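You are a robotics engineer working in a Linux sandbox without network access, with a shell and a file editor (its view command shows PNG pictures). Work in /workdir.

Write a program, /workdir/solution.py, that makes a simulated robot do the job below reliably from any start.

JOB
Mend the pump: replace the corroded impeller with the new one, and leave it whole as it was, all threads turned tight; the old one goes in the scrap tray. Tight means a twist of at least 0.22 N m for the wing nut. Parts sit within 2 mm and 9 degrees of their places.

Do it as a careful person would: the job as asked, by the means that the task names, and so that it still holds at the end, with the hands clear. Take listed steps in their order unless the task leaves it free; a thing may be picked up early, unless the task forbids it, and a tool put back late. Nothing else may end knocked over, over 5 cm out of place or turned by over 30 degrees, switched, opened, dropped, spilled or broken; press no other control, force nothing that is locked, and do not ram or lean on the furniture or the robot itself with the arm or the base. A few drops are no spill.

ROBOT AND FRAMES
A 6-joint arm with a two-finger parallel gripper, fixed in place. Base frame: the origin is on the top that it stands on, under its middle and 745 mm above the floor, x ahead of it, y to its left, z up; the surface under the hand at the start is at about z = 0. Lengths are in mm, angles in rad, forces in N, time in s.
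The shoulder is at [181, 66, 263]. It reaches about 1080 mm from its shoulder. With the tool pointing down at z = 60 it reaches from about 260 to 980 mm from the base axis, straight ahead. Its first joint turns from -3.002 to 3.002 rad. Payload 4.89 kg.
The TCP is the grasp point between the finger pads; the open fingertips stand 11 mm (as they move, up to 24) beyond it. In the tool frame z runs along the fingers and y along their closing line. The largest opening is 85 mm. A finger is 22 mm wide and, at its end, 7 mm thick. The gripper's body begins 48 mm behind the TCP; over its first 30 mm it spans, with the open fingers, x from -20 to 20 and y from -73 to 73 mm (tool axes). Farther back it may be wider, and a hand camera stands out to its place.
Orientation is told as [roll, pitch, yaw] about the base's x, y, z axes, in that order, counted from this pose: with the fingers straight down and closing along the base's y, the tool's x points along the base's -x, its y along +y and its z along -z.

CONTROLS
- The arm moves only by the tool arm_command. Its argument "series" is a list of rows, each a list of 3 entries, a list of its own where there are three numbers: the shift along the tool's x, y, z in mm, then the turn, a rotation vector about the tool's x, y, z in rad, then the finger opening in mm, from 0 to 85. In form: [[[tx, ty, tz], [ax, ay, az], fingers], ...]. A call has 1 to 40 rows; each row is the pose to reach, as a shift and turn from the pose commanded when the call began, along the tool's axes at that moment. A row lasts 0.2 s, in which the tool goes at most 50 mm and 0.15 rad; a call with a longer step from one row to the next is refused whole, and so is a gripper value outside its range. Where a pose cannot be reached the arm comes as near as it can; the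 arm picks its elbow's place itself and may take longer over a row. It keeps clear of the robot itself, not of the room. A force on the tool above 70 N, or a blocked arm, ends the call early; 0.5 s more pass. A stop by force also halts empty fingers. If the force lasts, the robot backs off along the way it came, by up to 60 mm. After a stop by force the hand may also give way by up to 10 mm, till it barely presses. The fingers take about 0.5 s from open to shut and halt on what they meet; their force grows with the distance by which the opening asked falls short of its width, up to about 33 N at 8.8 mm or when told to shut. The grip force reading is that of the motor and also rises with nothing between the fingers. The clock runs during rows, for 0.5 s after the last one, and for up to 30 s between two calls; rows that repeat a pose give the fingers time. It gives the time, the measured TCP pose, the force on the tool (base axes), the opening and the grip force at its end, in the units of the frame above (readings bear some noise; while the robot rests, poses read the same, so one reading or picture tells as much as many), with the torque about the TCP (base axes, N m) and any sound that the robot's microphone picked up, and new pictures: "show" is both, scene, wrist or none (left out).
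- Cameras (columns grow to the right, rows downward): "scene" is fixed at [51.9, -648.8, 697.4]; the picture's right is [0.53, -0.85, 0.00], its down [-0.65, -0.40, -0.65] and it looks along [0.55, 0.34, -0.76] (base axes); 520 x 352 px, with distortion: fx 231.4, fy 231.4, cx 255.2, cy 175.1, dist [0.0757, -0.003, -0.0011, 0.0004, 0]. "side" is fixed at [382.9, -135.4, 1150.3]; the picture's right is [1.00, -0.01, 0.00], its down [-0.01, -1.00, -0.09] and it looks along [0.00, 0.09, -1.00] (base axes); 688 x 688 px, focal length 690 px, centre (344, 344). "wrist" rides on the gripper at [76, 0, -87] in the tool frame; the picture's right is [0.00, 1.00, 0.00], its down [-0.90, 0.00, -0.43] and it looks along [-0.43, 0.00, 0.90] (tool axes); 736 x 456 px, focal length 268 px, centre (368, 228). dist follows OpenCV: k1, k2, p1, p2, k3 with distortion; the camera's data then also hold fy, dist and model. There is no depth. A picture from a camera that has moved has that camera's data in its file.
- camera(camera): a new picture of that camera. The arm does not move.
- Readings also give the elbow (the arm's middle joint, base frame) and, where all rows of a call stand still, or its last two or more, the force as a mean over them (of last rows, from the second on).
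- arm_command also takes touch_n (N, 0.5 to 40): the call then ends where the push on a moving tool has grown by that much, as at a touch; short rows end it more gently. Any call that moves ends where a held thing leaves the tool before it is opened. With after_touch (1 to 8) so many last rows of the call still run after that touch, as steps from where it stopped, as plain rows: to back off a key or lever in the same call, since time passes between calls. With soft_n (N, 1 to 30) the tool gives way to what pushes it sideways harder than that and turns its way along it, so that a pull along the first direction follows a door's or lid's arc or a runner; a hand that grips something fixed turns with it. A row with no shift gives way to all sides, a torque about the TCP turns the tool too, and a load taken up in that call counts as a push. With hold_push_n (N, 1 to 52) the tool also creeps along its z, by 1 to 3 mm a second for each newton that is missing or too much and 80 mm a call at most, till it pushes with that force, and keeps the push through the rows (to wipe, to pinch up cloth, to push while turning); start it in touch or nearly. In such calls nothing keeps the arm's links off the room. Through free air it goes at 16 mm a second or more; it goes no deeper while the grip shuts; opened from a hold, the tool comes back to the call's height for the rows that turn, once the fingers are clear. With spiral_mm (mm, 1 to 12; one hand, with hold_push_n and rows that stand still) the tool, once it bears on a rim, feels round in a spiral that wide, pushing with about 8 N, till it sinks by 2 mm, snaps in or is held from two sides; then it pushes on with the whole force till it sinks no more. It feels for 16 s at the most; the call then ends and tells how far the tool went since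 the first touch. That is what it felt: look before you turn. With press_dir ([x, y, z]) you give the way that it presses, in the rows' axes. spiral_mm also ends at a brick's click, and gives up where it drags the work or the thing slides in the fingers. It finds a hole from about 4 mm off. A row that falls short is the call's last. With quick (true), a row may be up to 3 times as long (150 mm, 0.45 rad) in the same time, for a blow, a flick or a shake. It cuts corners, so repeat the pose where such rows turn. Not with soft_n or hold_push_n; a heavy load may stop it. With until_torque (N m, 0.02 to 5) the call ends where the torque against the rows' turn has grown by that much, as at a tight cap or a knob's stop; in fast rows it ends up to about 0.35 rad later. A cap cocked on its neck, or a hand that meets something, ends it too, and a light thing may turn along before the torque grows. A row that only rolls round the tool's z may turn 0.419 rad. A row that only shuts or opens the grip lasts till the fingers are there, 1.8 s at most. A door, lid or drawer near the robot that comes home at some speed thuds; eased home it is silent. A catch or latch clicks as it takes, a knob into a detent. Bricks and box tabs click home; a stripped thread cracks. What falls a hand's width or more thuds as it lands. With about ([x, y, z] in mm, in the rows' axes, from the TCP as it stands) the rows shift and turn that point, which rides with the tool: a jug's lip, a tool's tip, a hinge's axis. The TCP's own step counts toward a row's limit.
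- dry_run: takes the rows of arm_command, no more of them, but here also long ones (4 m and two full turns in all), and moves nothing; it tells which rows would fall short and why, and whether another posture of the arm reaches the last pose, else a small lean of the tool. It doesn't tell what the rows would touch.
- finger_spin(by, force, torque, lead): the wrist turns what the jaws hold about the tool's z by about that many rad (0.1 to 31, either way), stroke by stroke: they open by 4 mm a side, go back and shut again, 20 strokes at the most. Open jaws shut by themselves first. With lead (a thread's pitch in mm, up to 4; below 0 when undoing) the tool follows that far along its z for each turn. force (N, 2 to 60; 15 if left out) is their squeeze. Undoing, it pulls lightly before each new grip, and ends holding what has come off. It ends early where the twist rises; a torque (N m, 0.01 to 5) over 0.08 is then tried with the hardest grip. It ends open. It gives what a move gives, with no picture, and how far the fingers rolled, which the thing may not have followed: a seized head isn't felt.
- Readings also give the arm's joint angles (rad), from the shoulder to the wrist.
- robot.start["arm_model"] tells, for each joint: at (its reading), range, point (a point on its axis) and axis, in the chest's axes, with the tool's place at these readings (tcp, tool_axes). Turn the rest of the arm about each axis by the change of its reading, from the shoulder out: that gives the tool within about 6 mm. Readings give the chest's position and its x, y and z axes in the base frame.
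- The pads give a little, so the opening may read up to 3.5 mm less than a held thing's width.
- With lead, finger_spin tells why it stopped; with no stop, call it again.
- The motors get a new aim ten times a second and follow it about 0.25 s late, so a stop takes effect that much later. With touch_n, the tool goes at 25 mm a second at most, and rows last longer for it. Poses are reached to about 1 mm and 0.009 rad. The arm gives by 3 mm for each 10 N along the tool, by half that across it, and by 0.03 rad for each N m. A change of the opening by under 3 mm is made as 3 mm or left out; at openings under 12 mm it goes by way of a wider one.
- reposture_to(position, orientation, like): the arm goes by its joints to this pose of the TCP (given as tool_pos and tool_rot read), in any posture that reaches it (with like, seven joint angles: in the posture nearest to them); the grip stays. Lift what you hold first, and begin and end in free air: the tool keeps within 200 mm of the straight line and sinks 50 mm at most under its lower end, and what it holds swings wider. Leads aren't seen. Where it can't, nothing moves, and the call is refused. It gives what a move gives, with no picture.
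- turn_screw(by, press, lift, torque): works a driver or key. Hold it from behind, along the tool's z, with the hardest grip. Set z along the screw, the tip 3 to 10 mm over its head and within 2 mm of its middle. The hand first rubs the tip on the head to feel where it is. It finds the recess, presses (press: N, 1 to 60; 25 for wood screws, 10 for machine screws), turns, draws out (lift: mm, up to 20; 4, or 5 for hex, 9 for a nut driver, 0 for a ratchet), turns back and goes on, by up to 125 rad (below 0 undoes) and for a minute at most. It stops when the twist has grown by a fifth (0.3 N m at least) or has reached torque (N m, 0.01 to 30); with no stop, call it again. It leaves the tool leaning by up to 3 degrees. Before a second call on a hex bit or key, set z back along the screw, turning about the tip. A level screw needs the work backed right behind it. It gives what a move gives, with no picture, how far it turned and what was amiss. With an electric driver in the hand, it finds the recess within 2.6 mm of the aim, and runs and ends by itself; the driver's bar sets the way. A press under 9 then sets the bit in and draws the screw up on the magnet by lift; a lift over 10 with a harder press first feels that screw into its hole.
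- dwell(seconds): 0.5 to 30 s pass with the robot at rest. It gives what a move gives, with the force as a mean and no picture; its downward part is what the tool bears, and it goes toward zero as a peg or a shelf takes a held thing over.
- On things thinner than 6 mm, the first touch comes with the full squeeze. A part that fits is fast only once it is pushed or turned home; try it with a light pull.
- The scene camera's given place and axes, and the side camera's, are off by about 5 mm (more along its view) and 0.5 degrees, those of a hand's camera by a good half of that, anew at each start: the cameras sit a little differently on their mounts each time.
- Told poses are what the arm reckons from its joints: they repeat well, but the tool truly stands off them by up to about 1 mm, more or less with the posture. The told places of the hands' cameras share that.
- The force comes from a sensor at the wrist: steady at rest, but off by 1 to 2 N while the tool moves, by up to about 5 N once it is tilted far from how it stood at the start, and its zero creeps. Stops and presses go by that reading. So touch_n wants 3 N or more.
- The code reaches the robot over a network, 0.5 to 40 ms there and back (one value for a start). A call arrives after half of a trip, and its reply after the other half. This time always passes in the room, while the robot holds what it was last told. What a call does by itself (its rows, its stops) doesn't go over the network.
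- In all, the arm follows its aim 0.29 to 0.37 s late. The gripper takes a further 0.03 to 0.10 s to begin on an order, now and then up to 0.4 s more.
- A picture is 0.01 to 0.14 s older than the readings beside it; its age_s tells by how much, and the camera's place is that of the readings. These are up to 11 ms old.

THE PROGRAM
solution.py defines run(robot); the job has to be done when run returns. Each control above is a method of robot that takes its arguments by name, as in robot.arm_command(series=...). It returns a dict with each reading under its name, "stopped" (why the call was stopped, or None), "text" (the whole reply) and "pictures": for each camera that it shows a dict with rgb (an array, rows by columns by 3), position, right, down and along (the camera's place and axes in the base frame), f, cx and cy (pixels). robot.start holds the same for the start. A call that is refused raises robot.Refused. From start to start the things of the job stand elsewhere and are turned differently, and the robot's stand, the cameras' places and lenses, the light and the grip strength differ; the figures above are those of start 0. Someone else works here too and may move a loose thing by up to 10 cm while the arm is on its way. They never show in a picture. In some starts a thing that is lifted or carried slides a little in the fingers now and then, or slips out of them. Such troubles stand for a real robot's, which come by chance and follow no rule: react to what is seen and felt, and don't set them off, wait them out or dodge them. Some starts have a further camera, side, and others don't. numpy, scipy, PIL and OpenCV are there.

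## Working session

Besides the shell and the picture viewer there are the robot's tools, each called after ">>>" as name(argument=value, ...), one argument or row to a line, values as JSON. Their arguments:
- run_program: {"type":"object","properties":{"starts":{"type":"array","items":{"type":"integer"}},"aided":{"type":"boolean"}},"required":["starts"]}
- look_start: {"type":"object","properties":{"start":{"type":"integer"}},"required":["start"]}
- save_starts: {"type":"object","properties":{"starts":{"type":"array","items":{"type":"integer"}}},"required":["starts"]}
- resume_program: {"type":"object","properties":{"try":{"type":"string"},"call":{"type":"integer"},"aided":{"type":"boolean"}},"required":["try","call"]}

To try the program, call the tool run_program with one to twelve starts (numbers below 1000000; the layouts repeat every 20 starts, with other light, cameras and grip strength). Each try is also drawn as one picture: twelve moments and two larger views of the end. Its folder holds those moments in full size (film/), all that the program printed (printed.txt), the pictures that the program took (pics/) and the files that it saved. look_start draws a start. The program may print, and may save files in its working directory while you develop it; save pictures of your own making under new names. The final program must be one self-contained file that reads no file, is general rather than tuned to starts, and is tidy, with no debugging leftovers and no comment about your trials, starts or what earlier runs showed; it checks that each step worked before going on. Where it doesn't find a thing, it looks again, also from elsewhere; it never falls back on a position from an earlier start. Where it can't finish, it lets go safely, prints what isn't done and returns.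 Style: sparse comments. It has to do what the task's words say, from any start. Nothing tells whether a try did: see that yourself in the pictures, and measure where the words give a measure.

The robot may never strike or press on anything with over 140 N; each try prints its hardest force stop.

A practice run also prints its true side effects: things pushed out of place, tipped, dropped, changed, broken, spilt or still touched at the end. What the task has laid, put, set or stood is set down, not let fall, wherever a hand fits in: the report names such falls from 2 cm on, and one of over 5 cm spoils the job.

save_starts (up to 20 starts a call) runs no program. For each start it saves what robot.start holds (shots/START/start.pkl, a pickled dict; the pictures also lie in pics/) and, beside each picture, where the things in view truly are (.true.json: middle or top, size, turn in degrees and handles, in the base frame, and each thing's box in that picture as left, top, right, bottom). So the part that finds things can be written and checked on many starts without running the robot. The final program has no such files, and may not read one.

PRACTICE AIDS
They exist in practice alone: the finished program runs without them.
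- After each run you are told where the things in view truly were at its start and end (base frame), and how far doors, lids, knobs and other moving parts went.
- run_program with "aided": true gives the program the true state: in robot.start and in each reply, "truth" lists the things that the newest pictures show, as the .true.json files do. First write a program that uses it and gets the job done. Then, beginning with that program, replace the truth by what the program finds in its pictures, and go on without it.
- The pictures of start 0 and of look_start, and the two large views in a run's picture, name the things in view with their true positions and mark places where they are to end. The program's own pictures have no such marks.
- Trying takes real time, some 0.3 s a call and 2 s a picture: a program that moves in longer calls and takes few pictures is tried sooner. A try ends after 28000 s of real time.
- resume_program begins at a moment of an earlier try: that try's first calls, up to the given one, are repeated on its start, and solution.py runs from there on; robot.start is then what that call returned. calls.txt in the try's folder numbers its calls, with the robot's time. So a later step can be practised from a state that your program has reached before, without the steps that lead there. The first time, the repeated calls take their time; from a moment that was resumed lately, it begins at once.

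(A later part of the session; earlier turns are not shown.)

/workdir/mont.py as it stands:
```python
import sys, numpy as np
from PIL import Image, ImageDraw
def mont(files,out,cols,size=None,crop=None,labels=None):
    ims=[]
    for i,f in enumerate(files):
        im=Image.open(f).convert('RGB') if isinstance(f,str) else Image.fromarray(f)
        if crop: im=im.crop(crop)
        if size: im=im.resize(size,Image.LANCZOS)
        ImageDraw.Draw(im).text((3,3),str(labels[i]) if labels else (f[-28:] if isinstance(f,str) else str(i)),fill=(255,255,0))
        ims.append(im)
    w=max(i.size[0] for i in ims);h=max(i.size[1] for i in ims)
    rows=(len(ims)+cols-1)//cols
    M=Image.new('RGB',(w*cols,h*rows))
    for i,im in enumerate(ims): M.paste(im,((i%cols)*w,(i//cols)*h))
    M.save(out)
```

View /workdir/v/side.png

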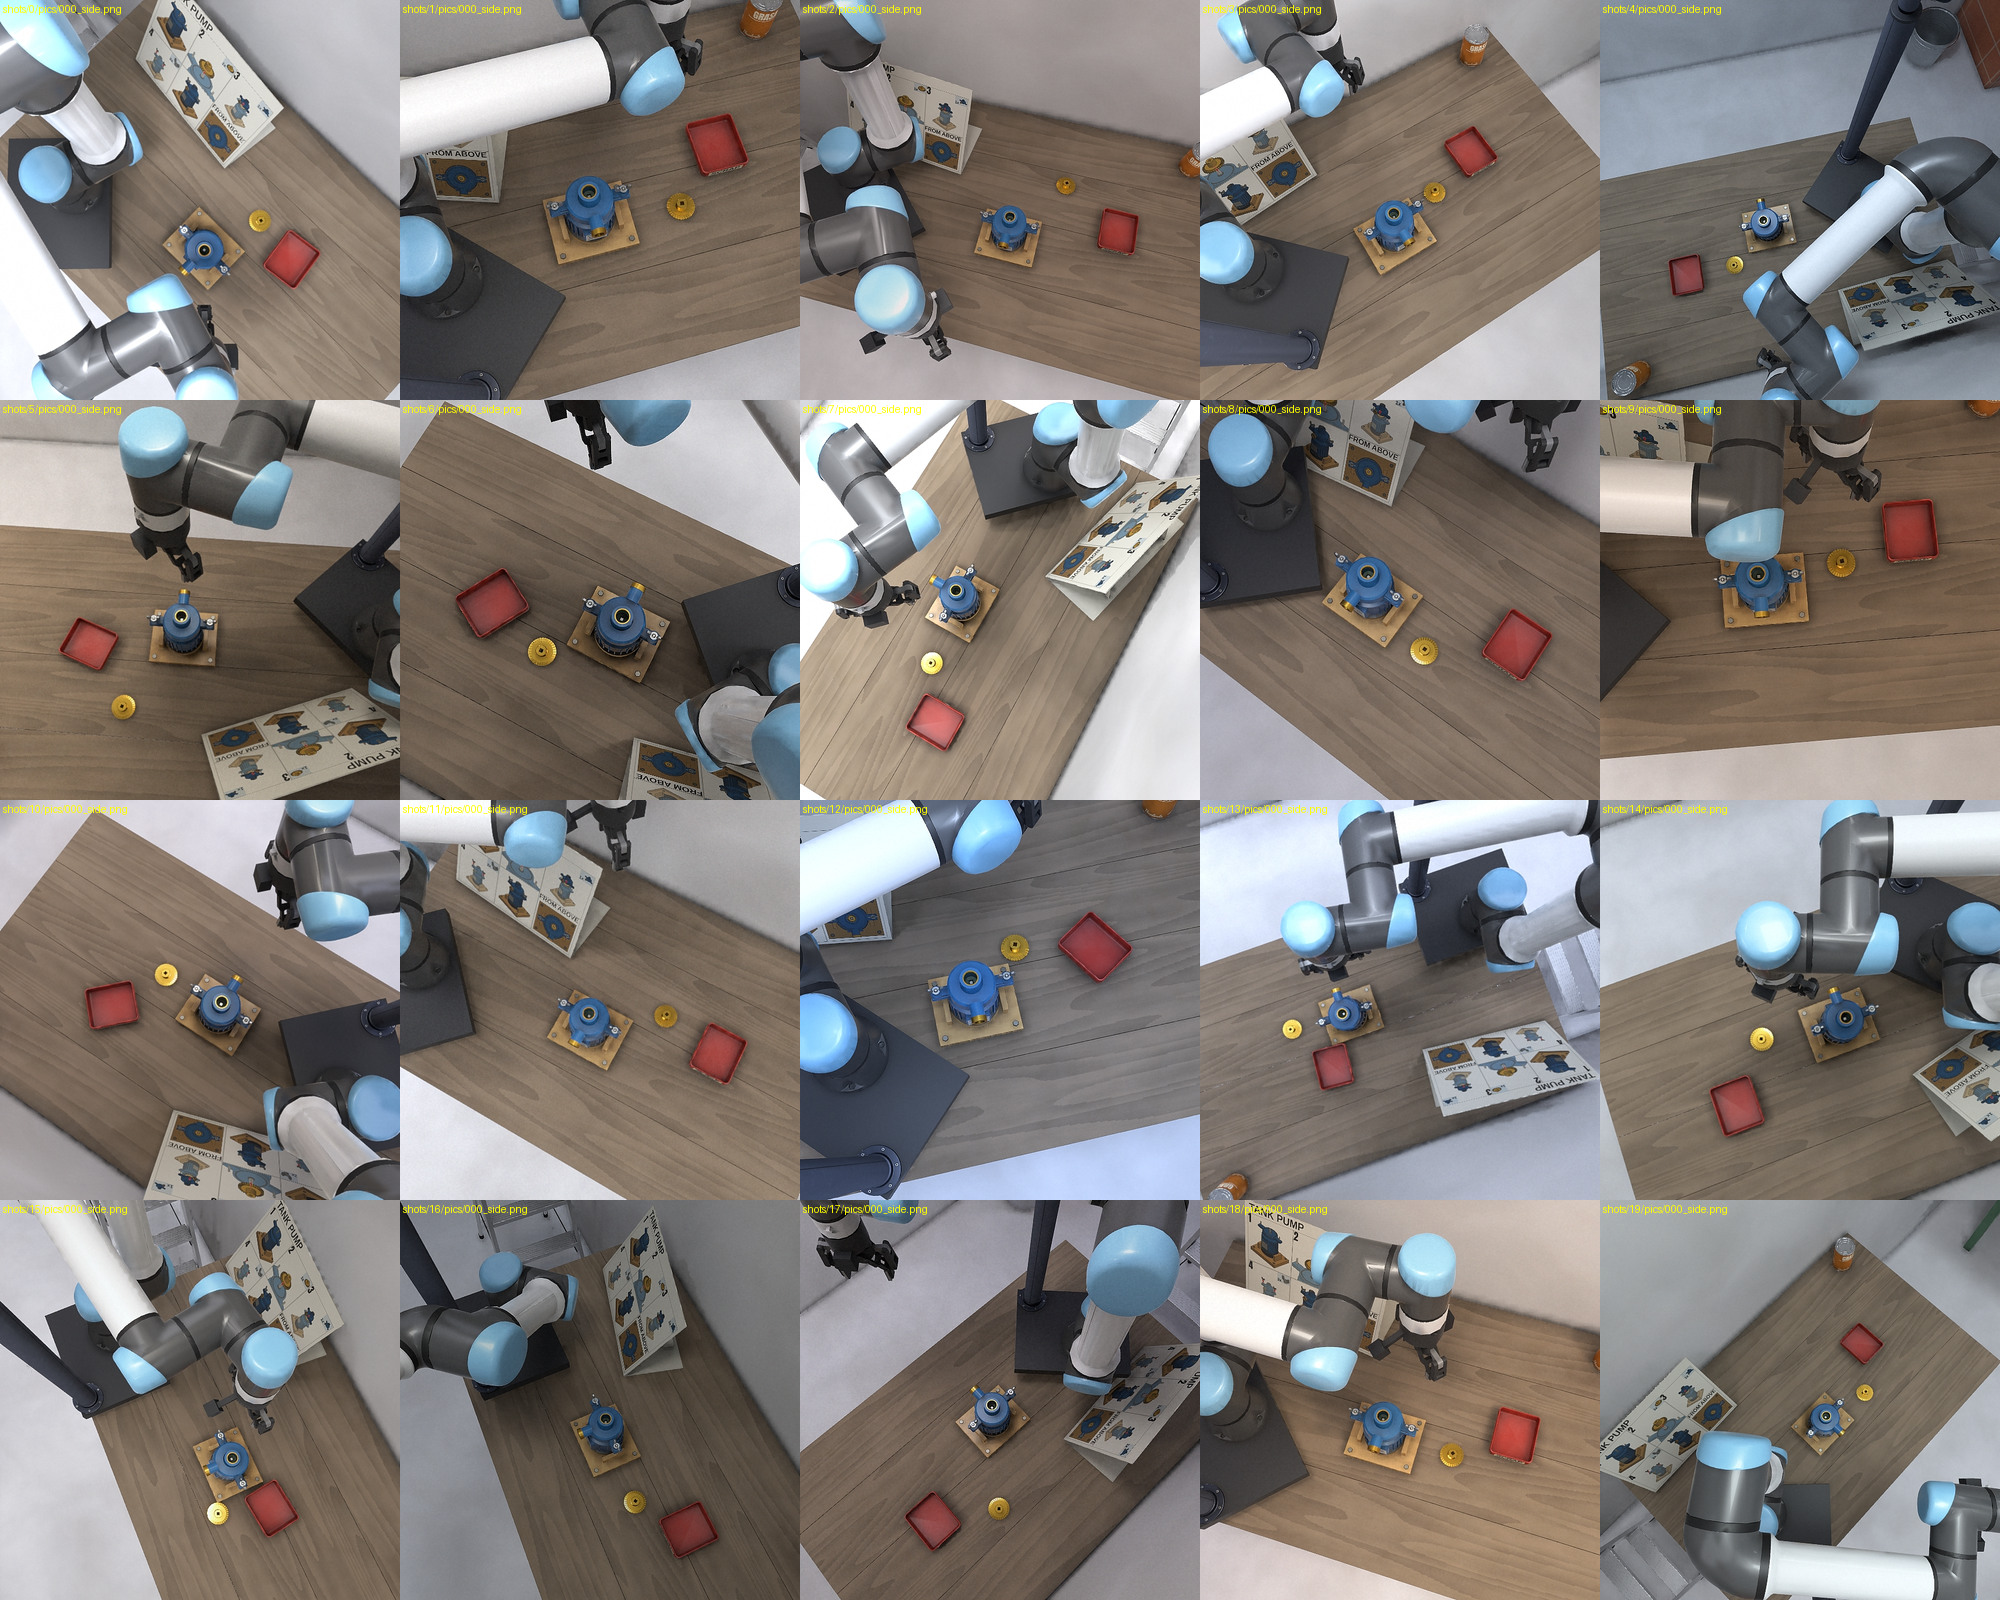

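View /workdir/v/scene.png

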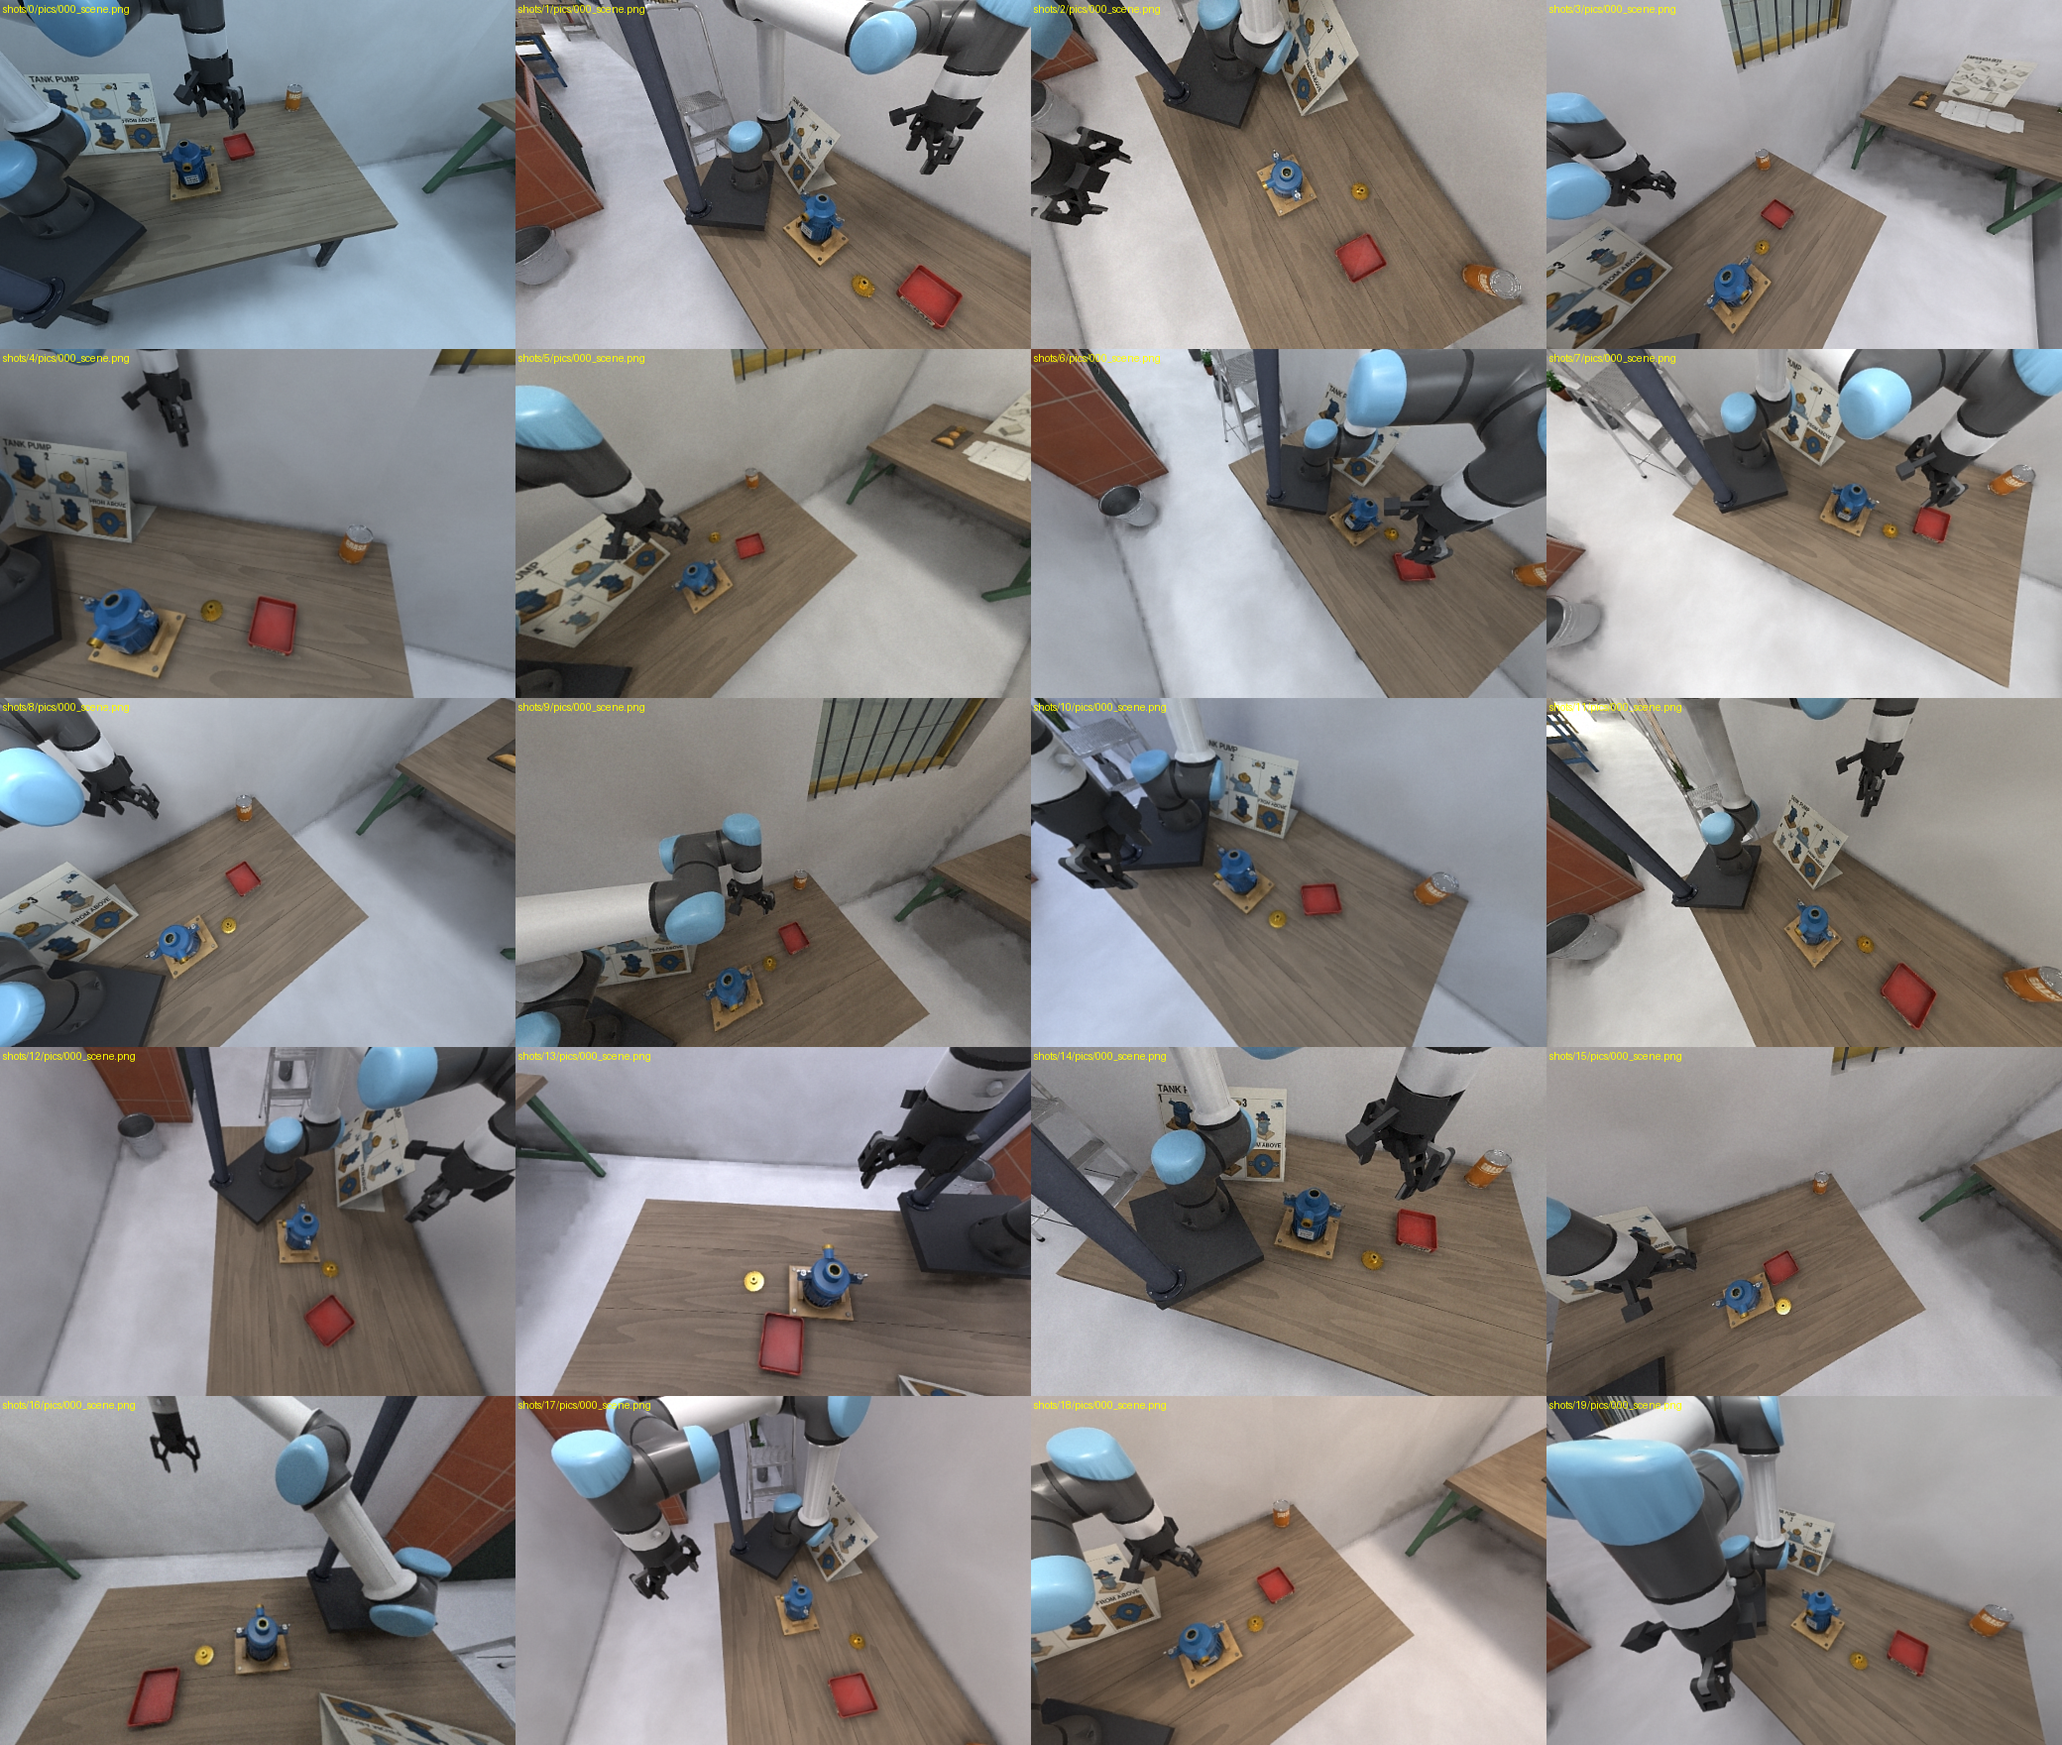

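View /workdir/v/wrist.png

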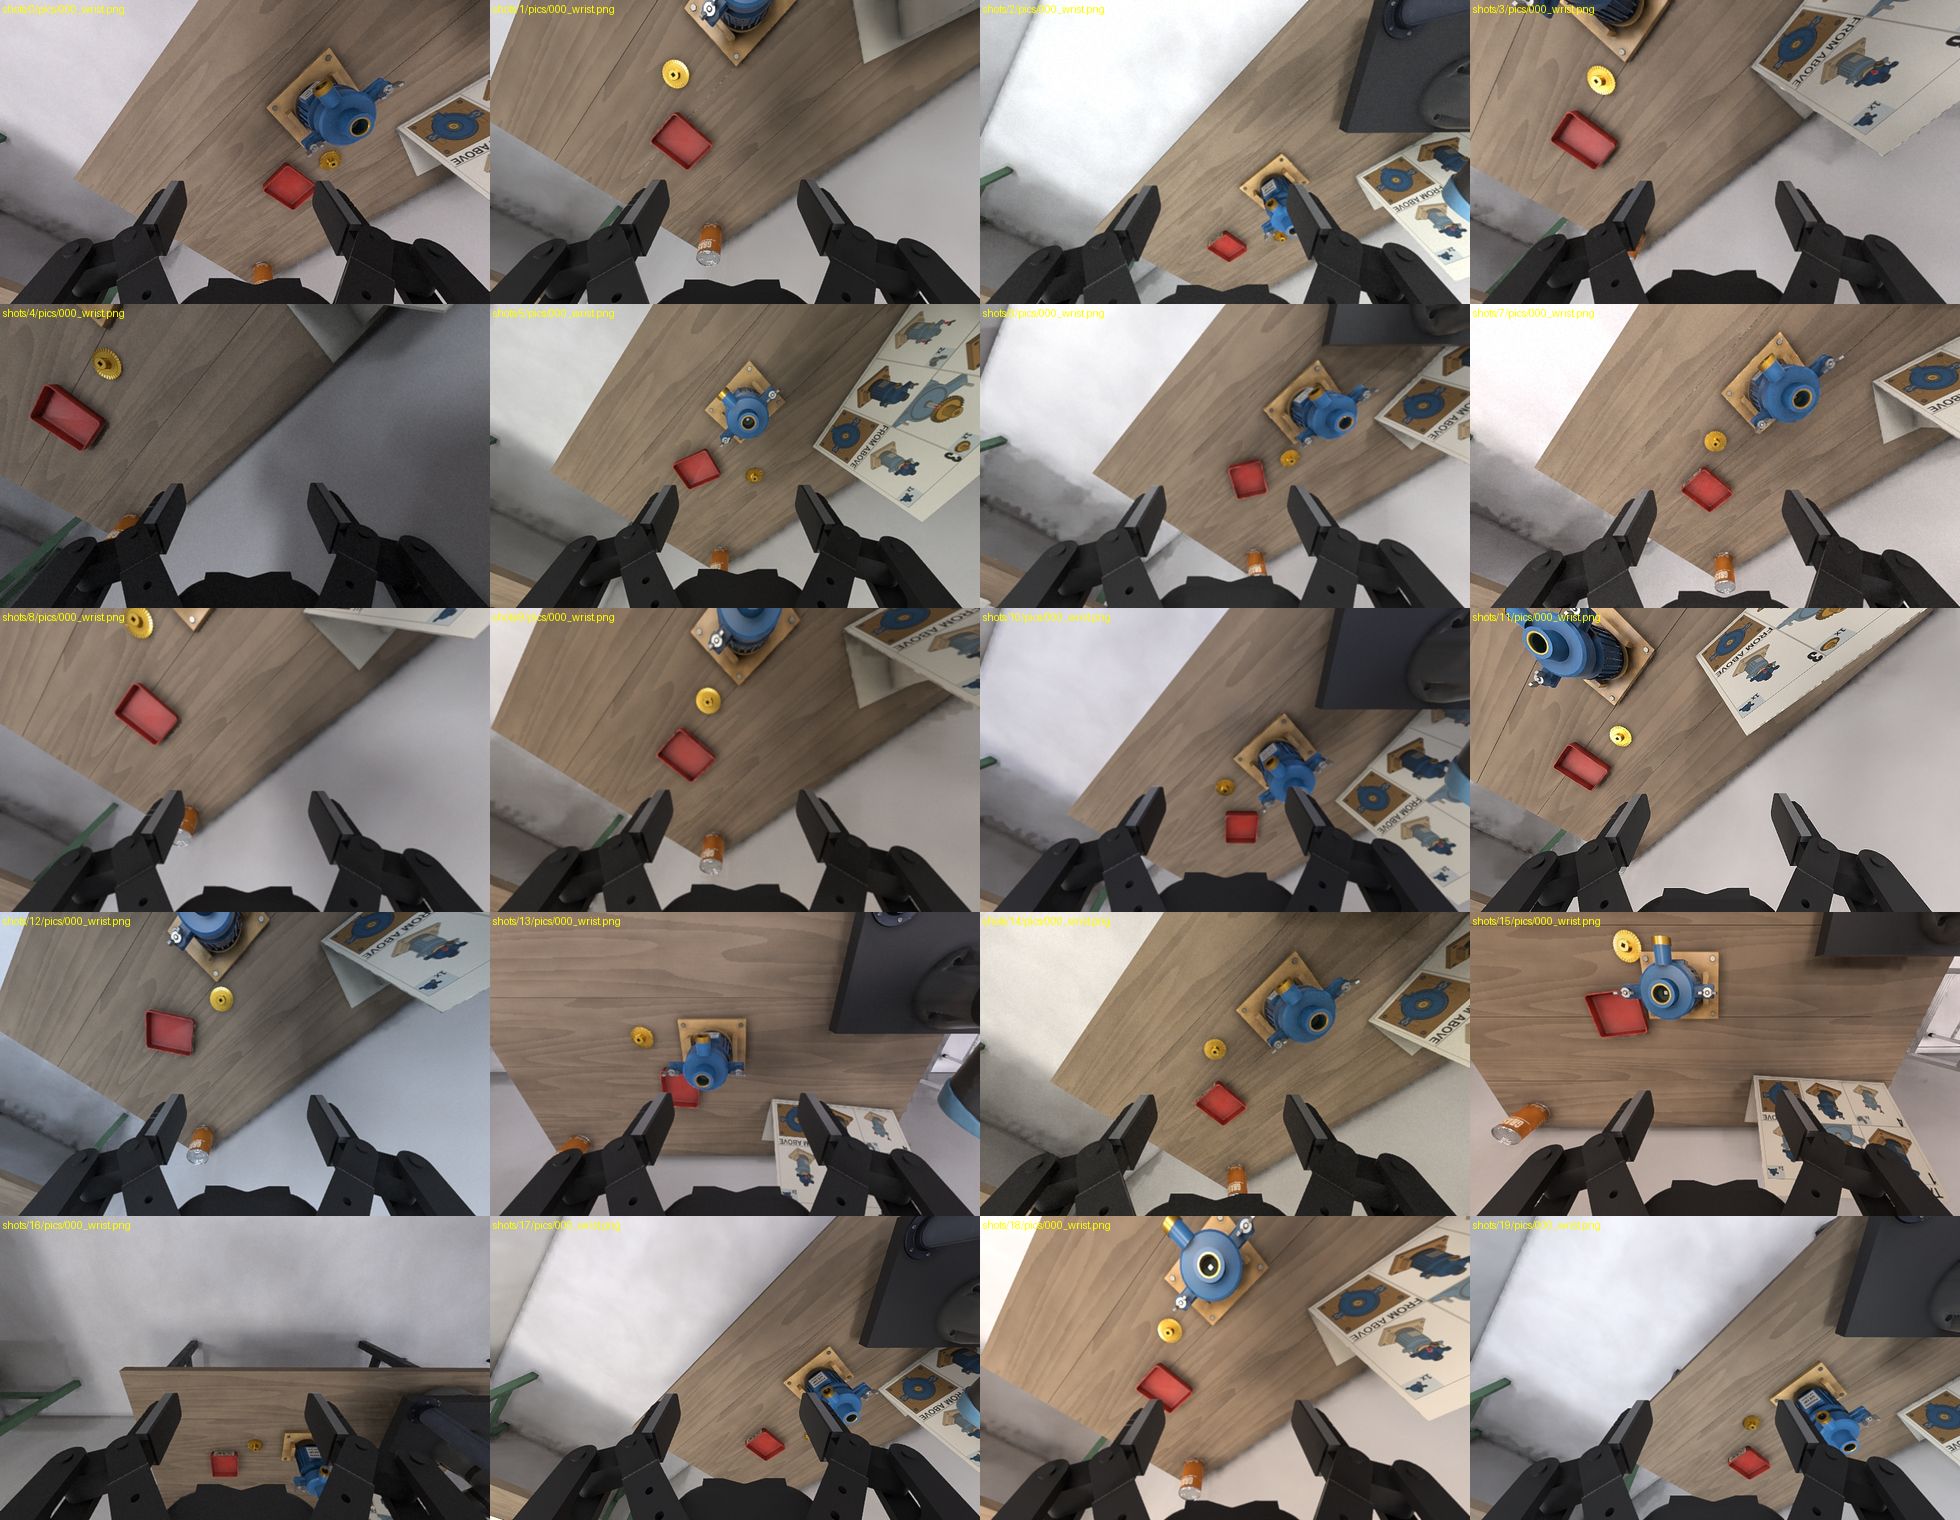

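```bash
cd /workdir; mkdir -p dev; cat > dev/base.py <<'E'
import math
import numpy as np
import cv2
from scipy.spatial.transform import Rotation as Rot

DOWN = np.diag([-1.0, 1.0, -1.0])
def rz(a): return Rot.from_rotvec([0,0,a]).as_matrix()
def down(yaw): return rz(yaw) @ DOWN
def wrap(a, period=2*math.pi): return (a+period/2) % period - period/2

class Arm:
    def __init__(s, robot):
        s.r = robot; s.last = robot.start; s.grip = 85.0; s.n=0
        s.p, s.R = s.measured()
    def measured(s):
        return np.array(s.last['tool_pos'],float), Rot.from_euler('xyz', s.last['tool_rot']).as_matrix() @ DOWN
    def log(s, tag):
        L=s.last; s.n+=1
        print(s.n, tag, 't',L['time_s'],'cmd',np.round(s.p,1),'pos',L['tool_pos'],L['tool_rot'],'F',L['ft_force'],'T',L['torque'],'w',L['width'],L['finger_force'],'j',L['joint angles'][-1],'STOP' if L['stopped'] else '',L['stopped'] or '', {k:v for k,v in L.items() if k not in ('time_s','tool_pos','tool_rot','ft_force','torque','width','finger_force','joint angles','elbow','chest position','chest axes','pictures','text','stopped','truth')})
    def rows(s, ways, step=40, turn=0.14):
        out=[]; p,R,g=s.p,s.R,s.grip
        for (q,Q,h) in ways:
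            q=np.array(q,float)
            rv=Rot.from_matrix(R.T@Q).as_rotvec()
            n=max(1,math.ceil(np.linalg.norm(q-p)/step),math.ceil(np.linalg.norm(rv)/turn))
            for i in range(1,n+1):
                out.append((p+(q-p)*i/n, R@Rot.from_rotvec(rv*i/n).as_matrix(), h))
            p,R=q,Q
        return out
    def send(s, rows, tag='', **kw):
        while rows:
            part,rows=rows[:40],rows[40:]
            ser=[[ (s.R.T@(p-s.p)).tolist(), Rot.from_matrix(s.R.T@R).as_rotvec().tolist(), float(g)] for p,R,g in part]
            k=dict(kw)
            if rows: k.pop('show',None)
            s.last=s.r.arm_command(series=ser,**k)
            s.p,s.R,s.grip=part[-1]
            s.log(tag)
            if s.last['stopped'] or 'hold_push_n' in kw or 'soft_n' in kw:
                print('   TEXT',s.last['text'].replace('\n',' | '))
                s.p,s.R=s.measured(); break
        return s.last
    def go(s,p=None,R=None,g=None,step=40,turn=0.14,hold=0,**kw):
        p=s.p if p is None else np.array(p,float); R=s.R if R is None else R; g=s.grip if g is None else g
        rows=s.rows([(p,R,g)],step,turn)
        return s.send(rows+[rows[-1]]*hold,**kw)
    def call(s,name,**kw):
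        s.last=getattr(s.r,name)(**kw); s.p,s.R=s.measured(); s.log(name+str(kw)); print('   TEXT',s.last['text'].replace('\n',' | ')); return s.last

def truth(rep,name):
    t=rep['truth']
    t=t['things'] if isinstance(t,dict) else t
    return [o for o in t if o['name']==name]
E
cat > dev/e1.py <<'E'
def run(robot):
    a=Arm(robot)
    print(robot.start['truth'])
    c=np.array([397,-168,0.]); 
    u=rz(math.radians(-45))@[1,0,0]; v=rz(math.radians(-45))@[0,1,0]
    Y=math.radians(45)
    Z=np.array([0,0,1.])
    a.go(c+Z*360,down(Y),show='wrist')
    a.go(c+Z*260+v*30,down(Y),show='wrist')
    a.go(c+Z*235,down(Y),show='wrist')
    a.go(c+Z*235+u*68,down(Y),show='wrist')
    a.go(c+Z*205+u*68,down(Y),show='wrist')
    a.go(c+Z*235+u*68,down(Y))
    a.go(c+Z*235+u*110,down(Y+math.pi/2),show='wrist')
    a.go(c+Z*235+u*40,down(Y+math.pi/2),show='wrist')
    a.go(c+Z*300+u*40,down(Y))
    # leaflet
    Rt=down(Y)@Rot.from_rotvec([0,-0.5,0]).as_matrix()
    a.go(c+Z*300+v*120-u*120,down(Y),show='wrist')
    a.go(c+Z*270+v*150-u*160,Rt,show='wrist')
    a.go(c+Z*300,down(Y))
    n=np.array([560,-93,0.])
    a.go(n+Z*300,down(Y-1.5))
    a.go(n+Z*120,down(Y-1.5),show='wrist')
    a.go(n+Z*60,down(Y-1.5),show='wrist')
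    a.go(n+Z*300,down(Y-1.5),show='both')
E
cat dev/base.py dev/e1.py > solution.py
```

```text
(no output)
```

>>> run_program(
  starts=[0],
  aided=true,
)

```text
start 0: the program ran to its end; ended at 26 s after 16 calls; force stops 0; side effects: none; picture: runs/002_start0/film.png
truly, at the start (base frame, mm): new impeller middle [560.0, -93.0, 13.0], turned 31.0 degrees; pump cover middle [387.0, -179.0, 176.0], turned -45.0 degrees; wing nut middle [349.0, -120.0, 171.0], turned -45.0 degrees; wing nut middle [445.0, -216.0, 171.0], turned -45.0 degrees; corroded impeller middle [397.0, -168.0, 165.0], turned -45.0 degrees; scrap tray inside top [643.0, -202.0, 4.0], turned 142.0 degrees
truly, at the end (base frame, mm): new impeller middle [560.0, -93.0, 13.0], turned 31.0 degrees; pump cover middle [387.0, -179.0, 176.0], turned -45.0 degrees; wing nut middle [349.0, -120.0, 171.0], turned -45.0 degrees; wing nut middle [445.0, -216.0, 171.0], turned -45.0 degrees; corroded impeller middle [397.0, -168.0, 165.0], turned -45.0 degrees; scrap tray inside top [643.0, -202.0, 4.0], turned 142.0 degrees; scrap tray middle [643.0, -202.0, 14.0], turned 142.0 degrees
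a turn about the tool's z of": [4.538, -1.396]}
6  t 6.6 cmd [ 445.1 -216.1  235. ] pos [444.9, -215.2, 234.7] [0.0, -0.002, 0.784] F [-0.1, 0.0, -0.4] T [-0.03, -0.05, -0.03] w 85.3 0.1 j -1.604   {"joints allow a turn about the tool's z of": [4.538, -1.396]}
7  t 9.6 cmd [ 474.8 -245.8  235. ] pos [473.4, -243.4, 234.6] [0.002, -0.002, 2.248] F [-0.4, -0.7, 0.1] T [0.04, -0.07, -0.03] w 85.3 0.0 j -3.061   {'out of reach, approached as far as the arm can': 'row 12 (row 12: joint 6 at its end (1 is at the shoulder); short by 3.0 mm and 0.105 rad)', "joints allow a turn about the tool's z of": [6.109, 0.0]}
8  t 10.6 cmd [ 425.3 -196.3  235. ] pos [429.2, -188.6, 234.6] [0.002, 0.002, 2.246] F [-0.1, -0.5, -0.2] T [0.07, -0.03, -0.04] w 85.3 0.1 j -3.046   {"joints allow a turn about the tool's z of": [6.109, 0.0]}
9  t 13.6 cmd [ 425.3 -196.3  300. ] pos [429.6, -189.0, 300.4] [0.0, 0.003, 0.675] F [-0.2, -0.3, 0.0] T [0.01, -0.03, -0.02] w 85.3 0.2 j -1.475   {"joints allow a turn about the tool's z of": [4.538, -1.571]}
10  t 15.3 cmd [397.    1.7 300. ] pos [423.3, 11.8, 300.0] [-0.002, 0.005, 0.679] F [0.4, -0.2, -0.1] T [0.01, 0.02, -0.02] w 85.3 0.1 j -1.019   {"joints allow a turn about the tool's z of": [4.014, -1.92]}
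11  t 16.9 cmd [389.9  51.2 270. ] pos [421.9, 61.2, 270.1] [-0.003, -0.497, 0.678] F [-0.6, -1.2, 0.0] T [0.05, -0.1, 0.06] w 85.3 0.1 j -1.189   {"joints allow a turn about the tool's z of": [4.189, -1.745]}
12  t 18.9 cmd [ 397. -168.  300.] pos [404.5, -157.1, 299.8] [0.0, -0.001, 0.679] F [0.4, -0.1, 0.2] T [-0.01, 0.03, -0.01] w 85.3 0.1 j -1.468   {"joints allow a turn about the tool's z of": [4.363, -1.571]}
13  t 21.7 cmd [560. -93. 300.] pos [574.8, -100.5, 299.0] [-0.005, 0.0, -0.828] F [-0.1, -0.8, 0.1] T [0.08, -0.05, -0.01] w 85.3 0.0 j 0.379   {"joints allow a turn about the tool's z of": [2.618, -3.316]}
14  t 23.3 cmd [560. -93. 120.] pos [574.5, -100.5, 119.3] [-0.003, 0.0, -0.825] F [0.0, -0.2, 0.2] T [0.01, -0.04, 0.0] w 85.3 0.1 j 0.375   {"joints allow a turn about the tool's z of": [2.618, -3.316]}
15  t 24.3 cmd [560. -93.  60.] pos [574.2, -101.4, 59.4] [-0.003, 0.0, -0.824] F [-0.4, -0.6, 0.4] T [0.06, -0.09, -0.01] w 85.3 0.1 j 0.374   {"joints allow a turn about the tool's z of": [2.618, -3.316]}
16  t 26.1 cmd [560. -93. 300.] pos [574.5, -100.3, 299.7] [-0.003, -0.002, -0.825] F [-0.2, -0.6, -0.5] T [0.07, -0.04, -0.03] w 85.3 0.0 j 0.375   {"joints allow a turn about the tool's z of": [2.618, -3.316]}
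```

```bash
cd /workdir; ls runs/002_start0 runs/002_start0/pics; head -c 2500 runs/002_start0/printed.txt; cat runs/002_start0/calls.txt | head -5; python3 -c "
from mont import *
import glob
f=sorted(glob.glob('runs/002_start0/pics/*wrist.png'))
print(f)
mont(f[1:7],'v/a.png',2,(1000,620))
mont(f[7:],'v/b.png',2,(1000,620))
"
```

```text
runs/002_start0:
calls.txt
film
film.png
pics
printed.txt
solution.py

runs/002_start0/pics:
000_scene.json
000_scene.png
000_side.json
000_side.png
000_wrist.json
000_wrist.png
001_wrist.json
001_wrist.png
002_wrist.json
002_wrist.png
003_wrist.json
003_wrist.png
004_wrist.json
004_wrist.png
005_wrist.json
005_wrist.png
008_wrist.json
008_wrist.png
009_wrist.json
009_wrist.png
012_wrist.json
012_wrist.png
013_wrist.json
013_wrist.png
017_wrist.json
017_wrist.png
018_wrist.json
018_wrist.png
020_scene.json
020_scene.png
020_wrist.json
020_wrist.png
[{'name': 'new impeller', 'centre': [560.0, -93.0, 13.0], 'size': [62.0, 62.0, 25.0], 'yaw': 31.0, 'tilt': 0, 'foot_top_z': [0.0, 25.0]}, {'name': 'pump cover', 'centre': [387.0, -179.0, 176.0], 'size': [160.0, 122.0, 52.0], 'yaw': -45.0, 'tilt': 0, 'foot_top_z': [150.0, 202.0]}, {'name': 'wing nut', 'centre': [349.0, -120.0, 171.0], 'size': [34.0, 15.0, 22.0], 'yaw': -45.0, 'tilt': 0, 'foot_top_z': [160.0, 182.0]}, {'name': 'wing nut', 'centre': [445.0, -216.0, 171.0], 'size': [34.0, 15.0, 22.0], 'yaw': -45.0, 'tilt': 0, 'foot_top_z': [160.0, 182.0]}, {'name': 'corroded impeller', 'centre': [397.0, -168.0, 165.0], 'size': [62.0, 62.0, 25.0], 'yaw': -45.0, 'tilt': 0, 'foot_top_z': [152.0, 177.0]}, {'name': 'scrap tray inside', 'top': [643.0, -202.0, 4.0], 'size': [100.0, 120.0], 'yaw': 142.0}]
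1  t 1.9 cmd [ 397. -168.  360.] pos [396.6, -167.5, 359.9] [-0.004, 0.0, 0.786] F [-0.2, -0.4, 0.0] T [0.04, -0.06, -0.04] w 85.3 0.1 j -1.613   {"joints allow a turn about the tool's z of": [4.538, -1.396]}
2  t 3.1 cmd [ 418.2 -146.8  260. ] pos [418.1, -146.2, 260.5] [0.0, -0.002, 0.784] F [0.3, -0.4, 0.2] T [0.02, 0.03, -0.02] w 85.3 0.1 j -1.525   {"joints allow a turn about the tool's z of": [4.538, -1.396]}
3  t 3.9 cmd [ 397. -168.  235.] pos [397.6, -167.9, 235.1] [0.0, -0.005, 0.784] F [-0.3, -0.2, -0.1] T [0.01, -0.06, -0.02] w 85.3 0.1 j -1.613   {"joints allow a turn about the tool's z of": [4.538, -1.396]}
4  t 4.9 cmd [ 445.1 -216.1  235. ] pos [445.2, -215.6, 234.5] [0.002, -0.002, 0.784] F [-0.5, -0.2, -0.4] T [-0.02, -0.11, -0.01] w 85.3 0.0 j -1.602   {"joints allow a turn about the tool's z of": [4.538, -1.396]}
5  t 5.7 cmd [ 445.1 -216.1  205. ] pos [445.2, -215.4, 211.7] [0.019, -0.003, 0.782] F [-0.6, 4.7, 18.9] T [0.77, 0.67, -0.07] w 85.7 1.2 j -1.602   {"joints allow a turn about the tool's z of": [4.538, -1.396]}
6  t 6.6 cmd [ 445.1 -216.1  235. ] pos [444.9, -215.2, 234.7] [0.0, -0.002, 0.784] F [-0.1, 0.0, -0.4] T [-0.03, -0.05, -0.03] w 85.3 0.1 j -1.604   {"joints allow a turn about the tool's z of": [4.538, -1.396]}
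7  t 9.6 cmd [ 474.8 -245.8  235. ] pos [473.4, -243.4, 234.6] [0.002, -0.002, 2.248] F [-0.4, -0.7, 0.1] T [0.04, -0.07, -0.03] w 85.3 0.0 j -3.061   {'out of reach, approached as far as the arm can': 'row 12 (row 12: joint 6 at its end (1 is at the shoulder); short by 3.0 mm and 0.105 rad)', "joints allow a turn about the tool's z of": [6.109, 0.0]}
8  t 10.6 cmd [ 425.3 -196.3  235. ] pos [429.2, -188.6, 234.6] [0.0021 1.9 s arm_command
2 3.1 s arm_command
3 3.9 s arm_command
4 4.9 s arm_command
5 5.7 s arm_command
['runs/002_start0/pics/000_wrist.png', 'runs/002_start0/pics/001_wrist.png', 'runs/002_start0/pics/002_wrist.png', 'runs/002_start0/pics/003_wrist.png', 'runs/002_start0/pics/004_wrist.png', 'runs/002_start0/pics/005_wrist.png', 'runs/002_start0/pics/008_wrist.png', 'runs/002_start0/pics/009_wrist.png', 'runs/002_start0/pics/012_wrist.png', 'runs/002_start0/pics/013_wrist.png', 'runs/002_start0/pics/017_wrist.png', 'runs/002_start0/pics/018_wrist.png', 'runs/002_start0/pics/020_wrist.png']
```

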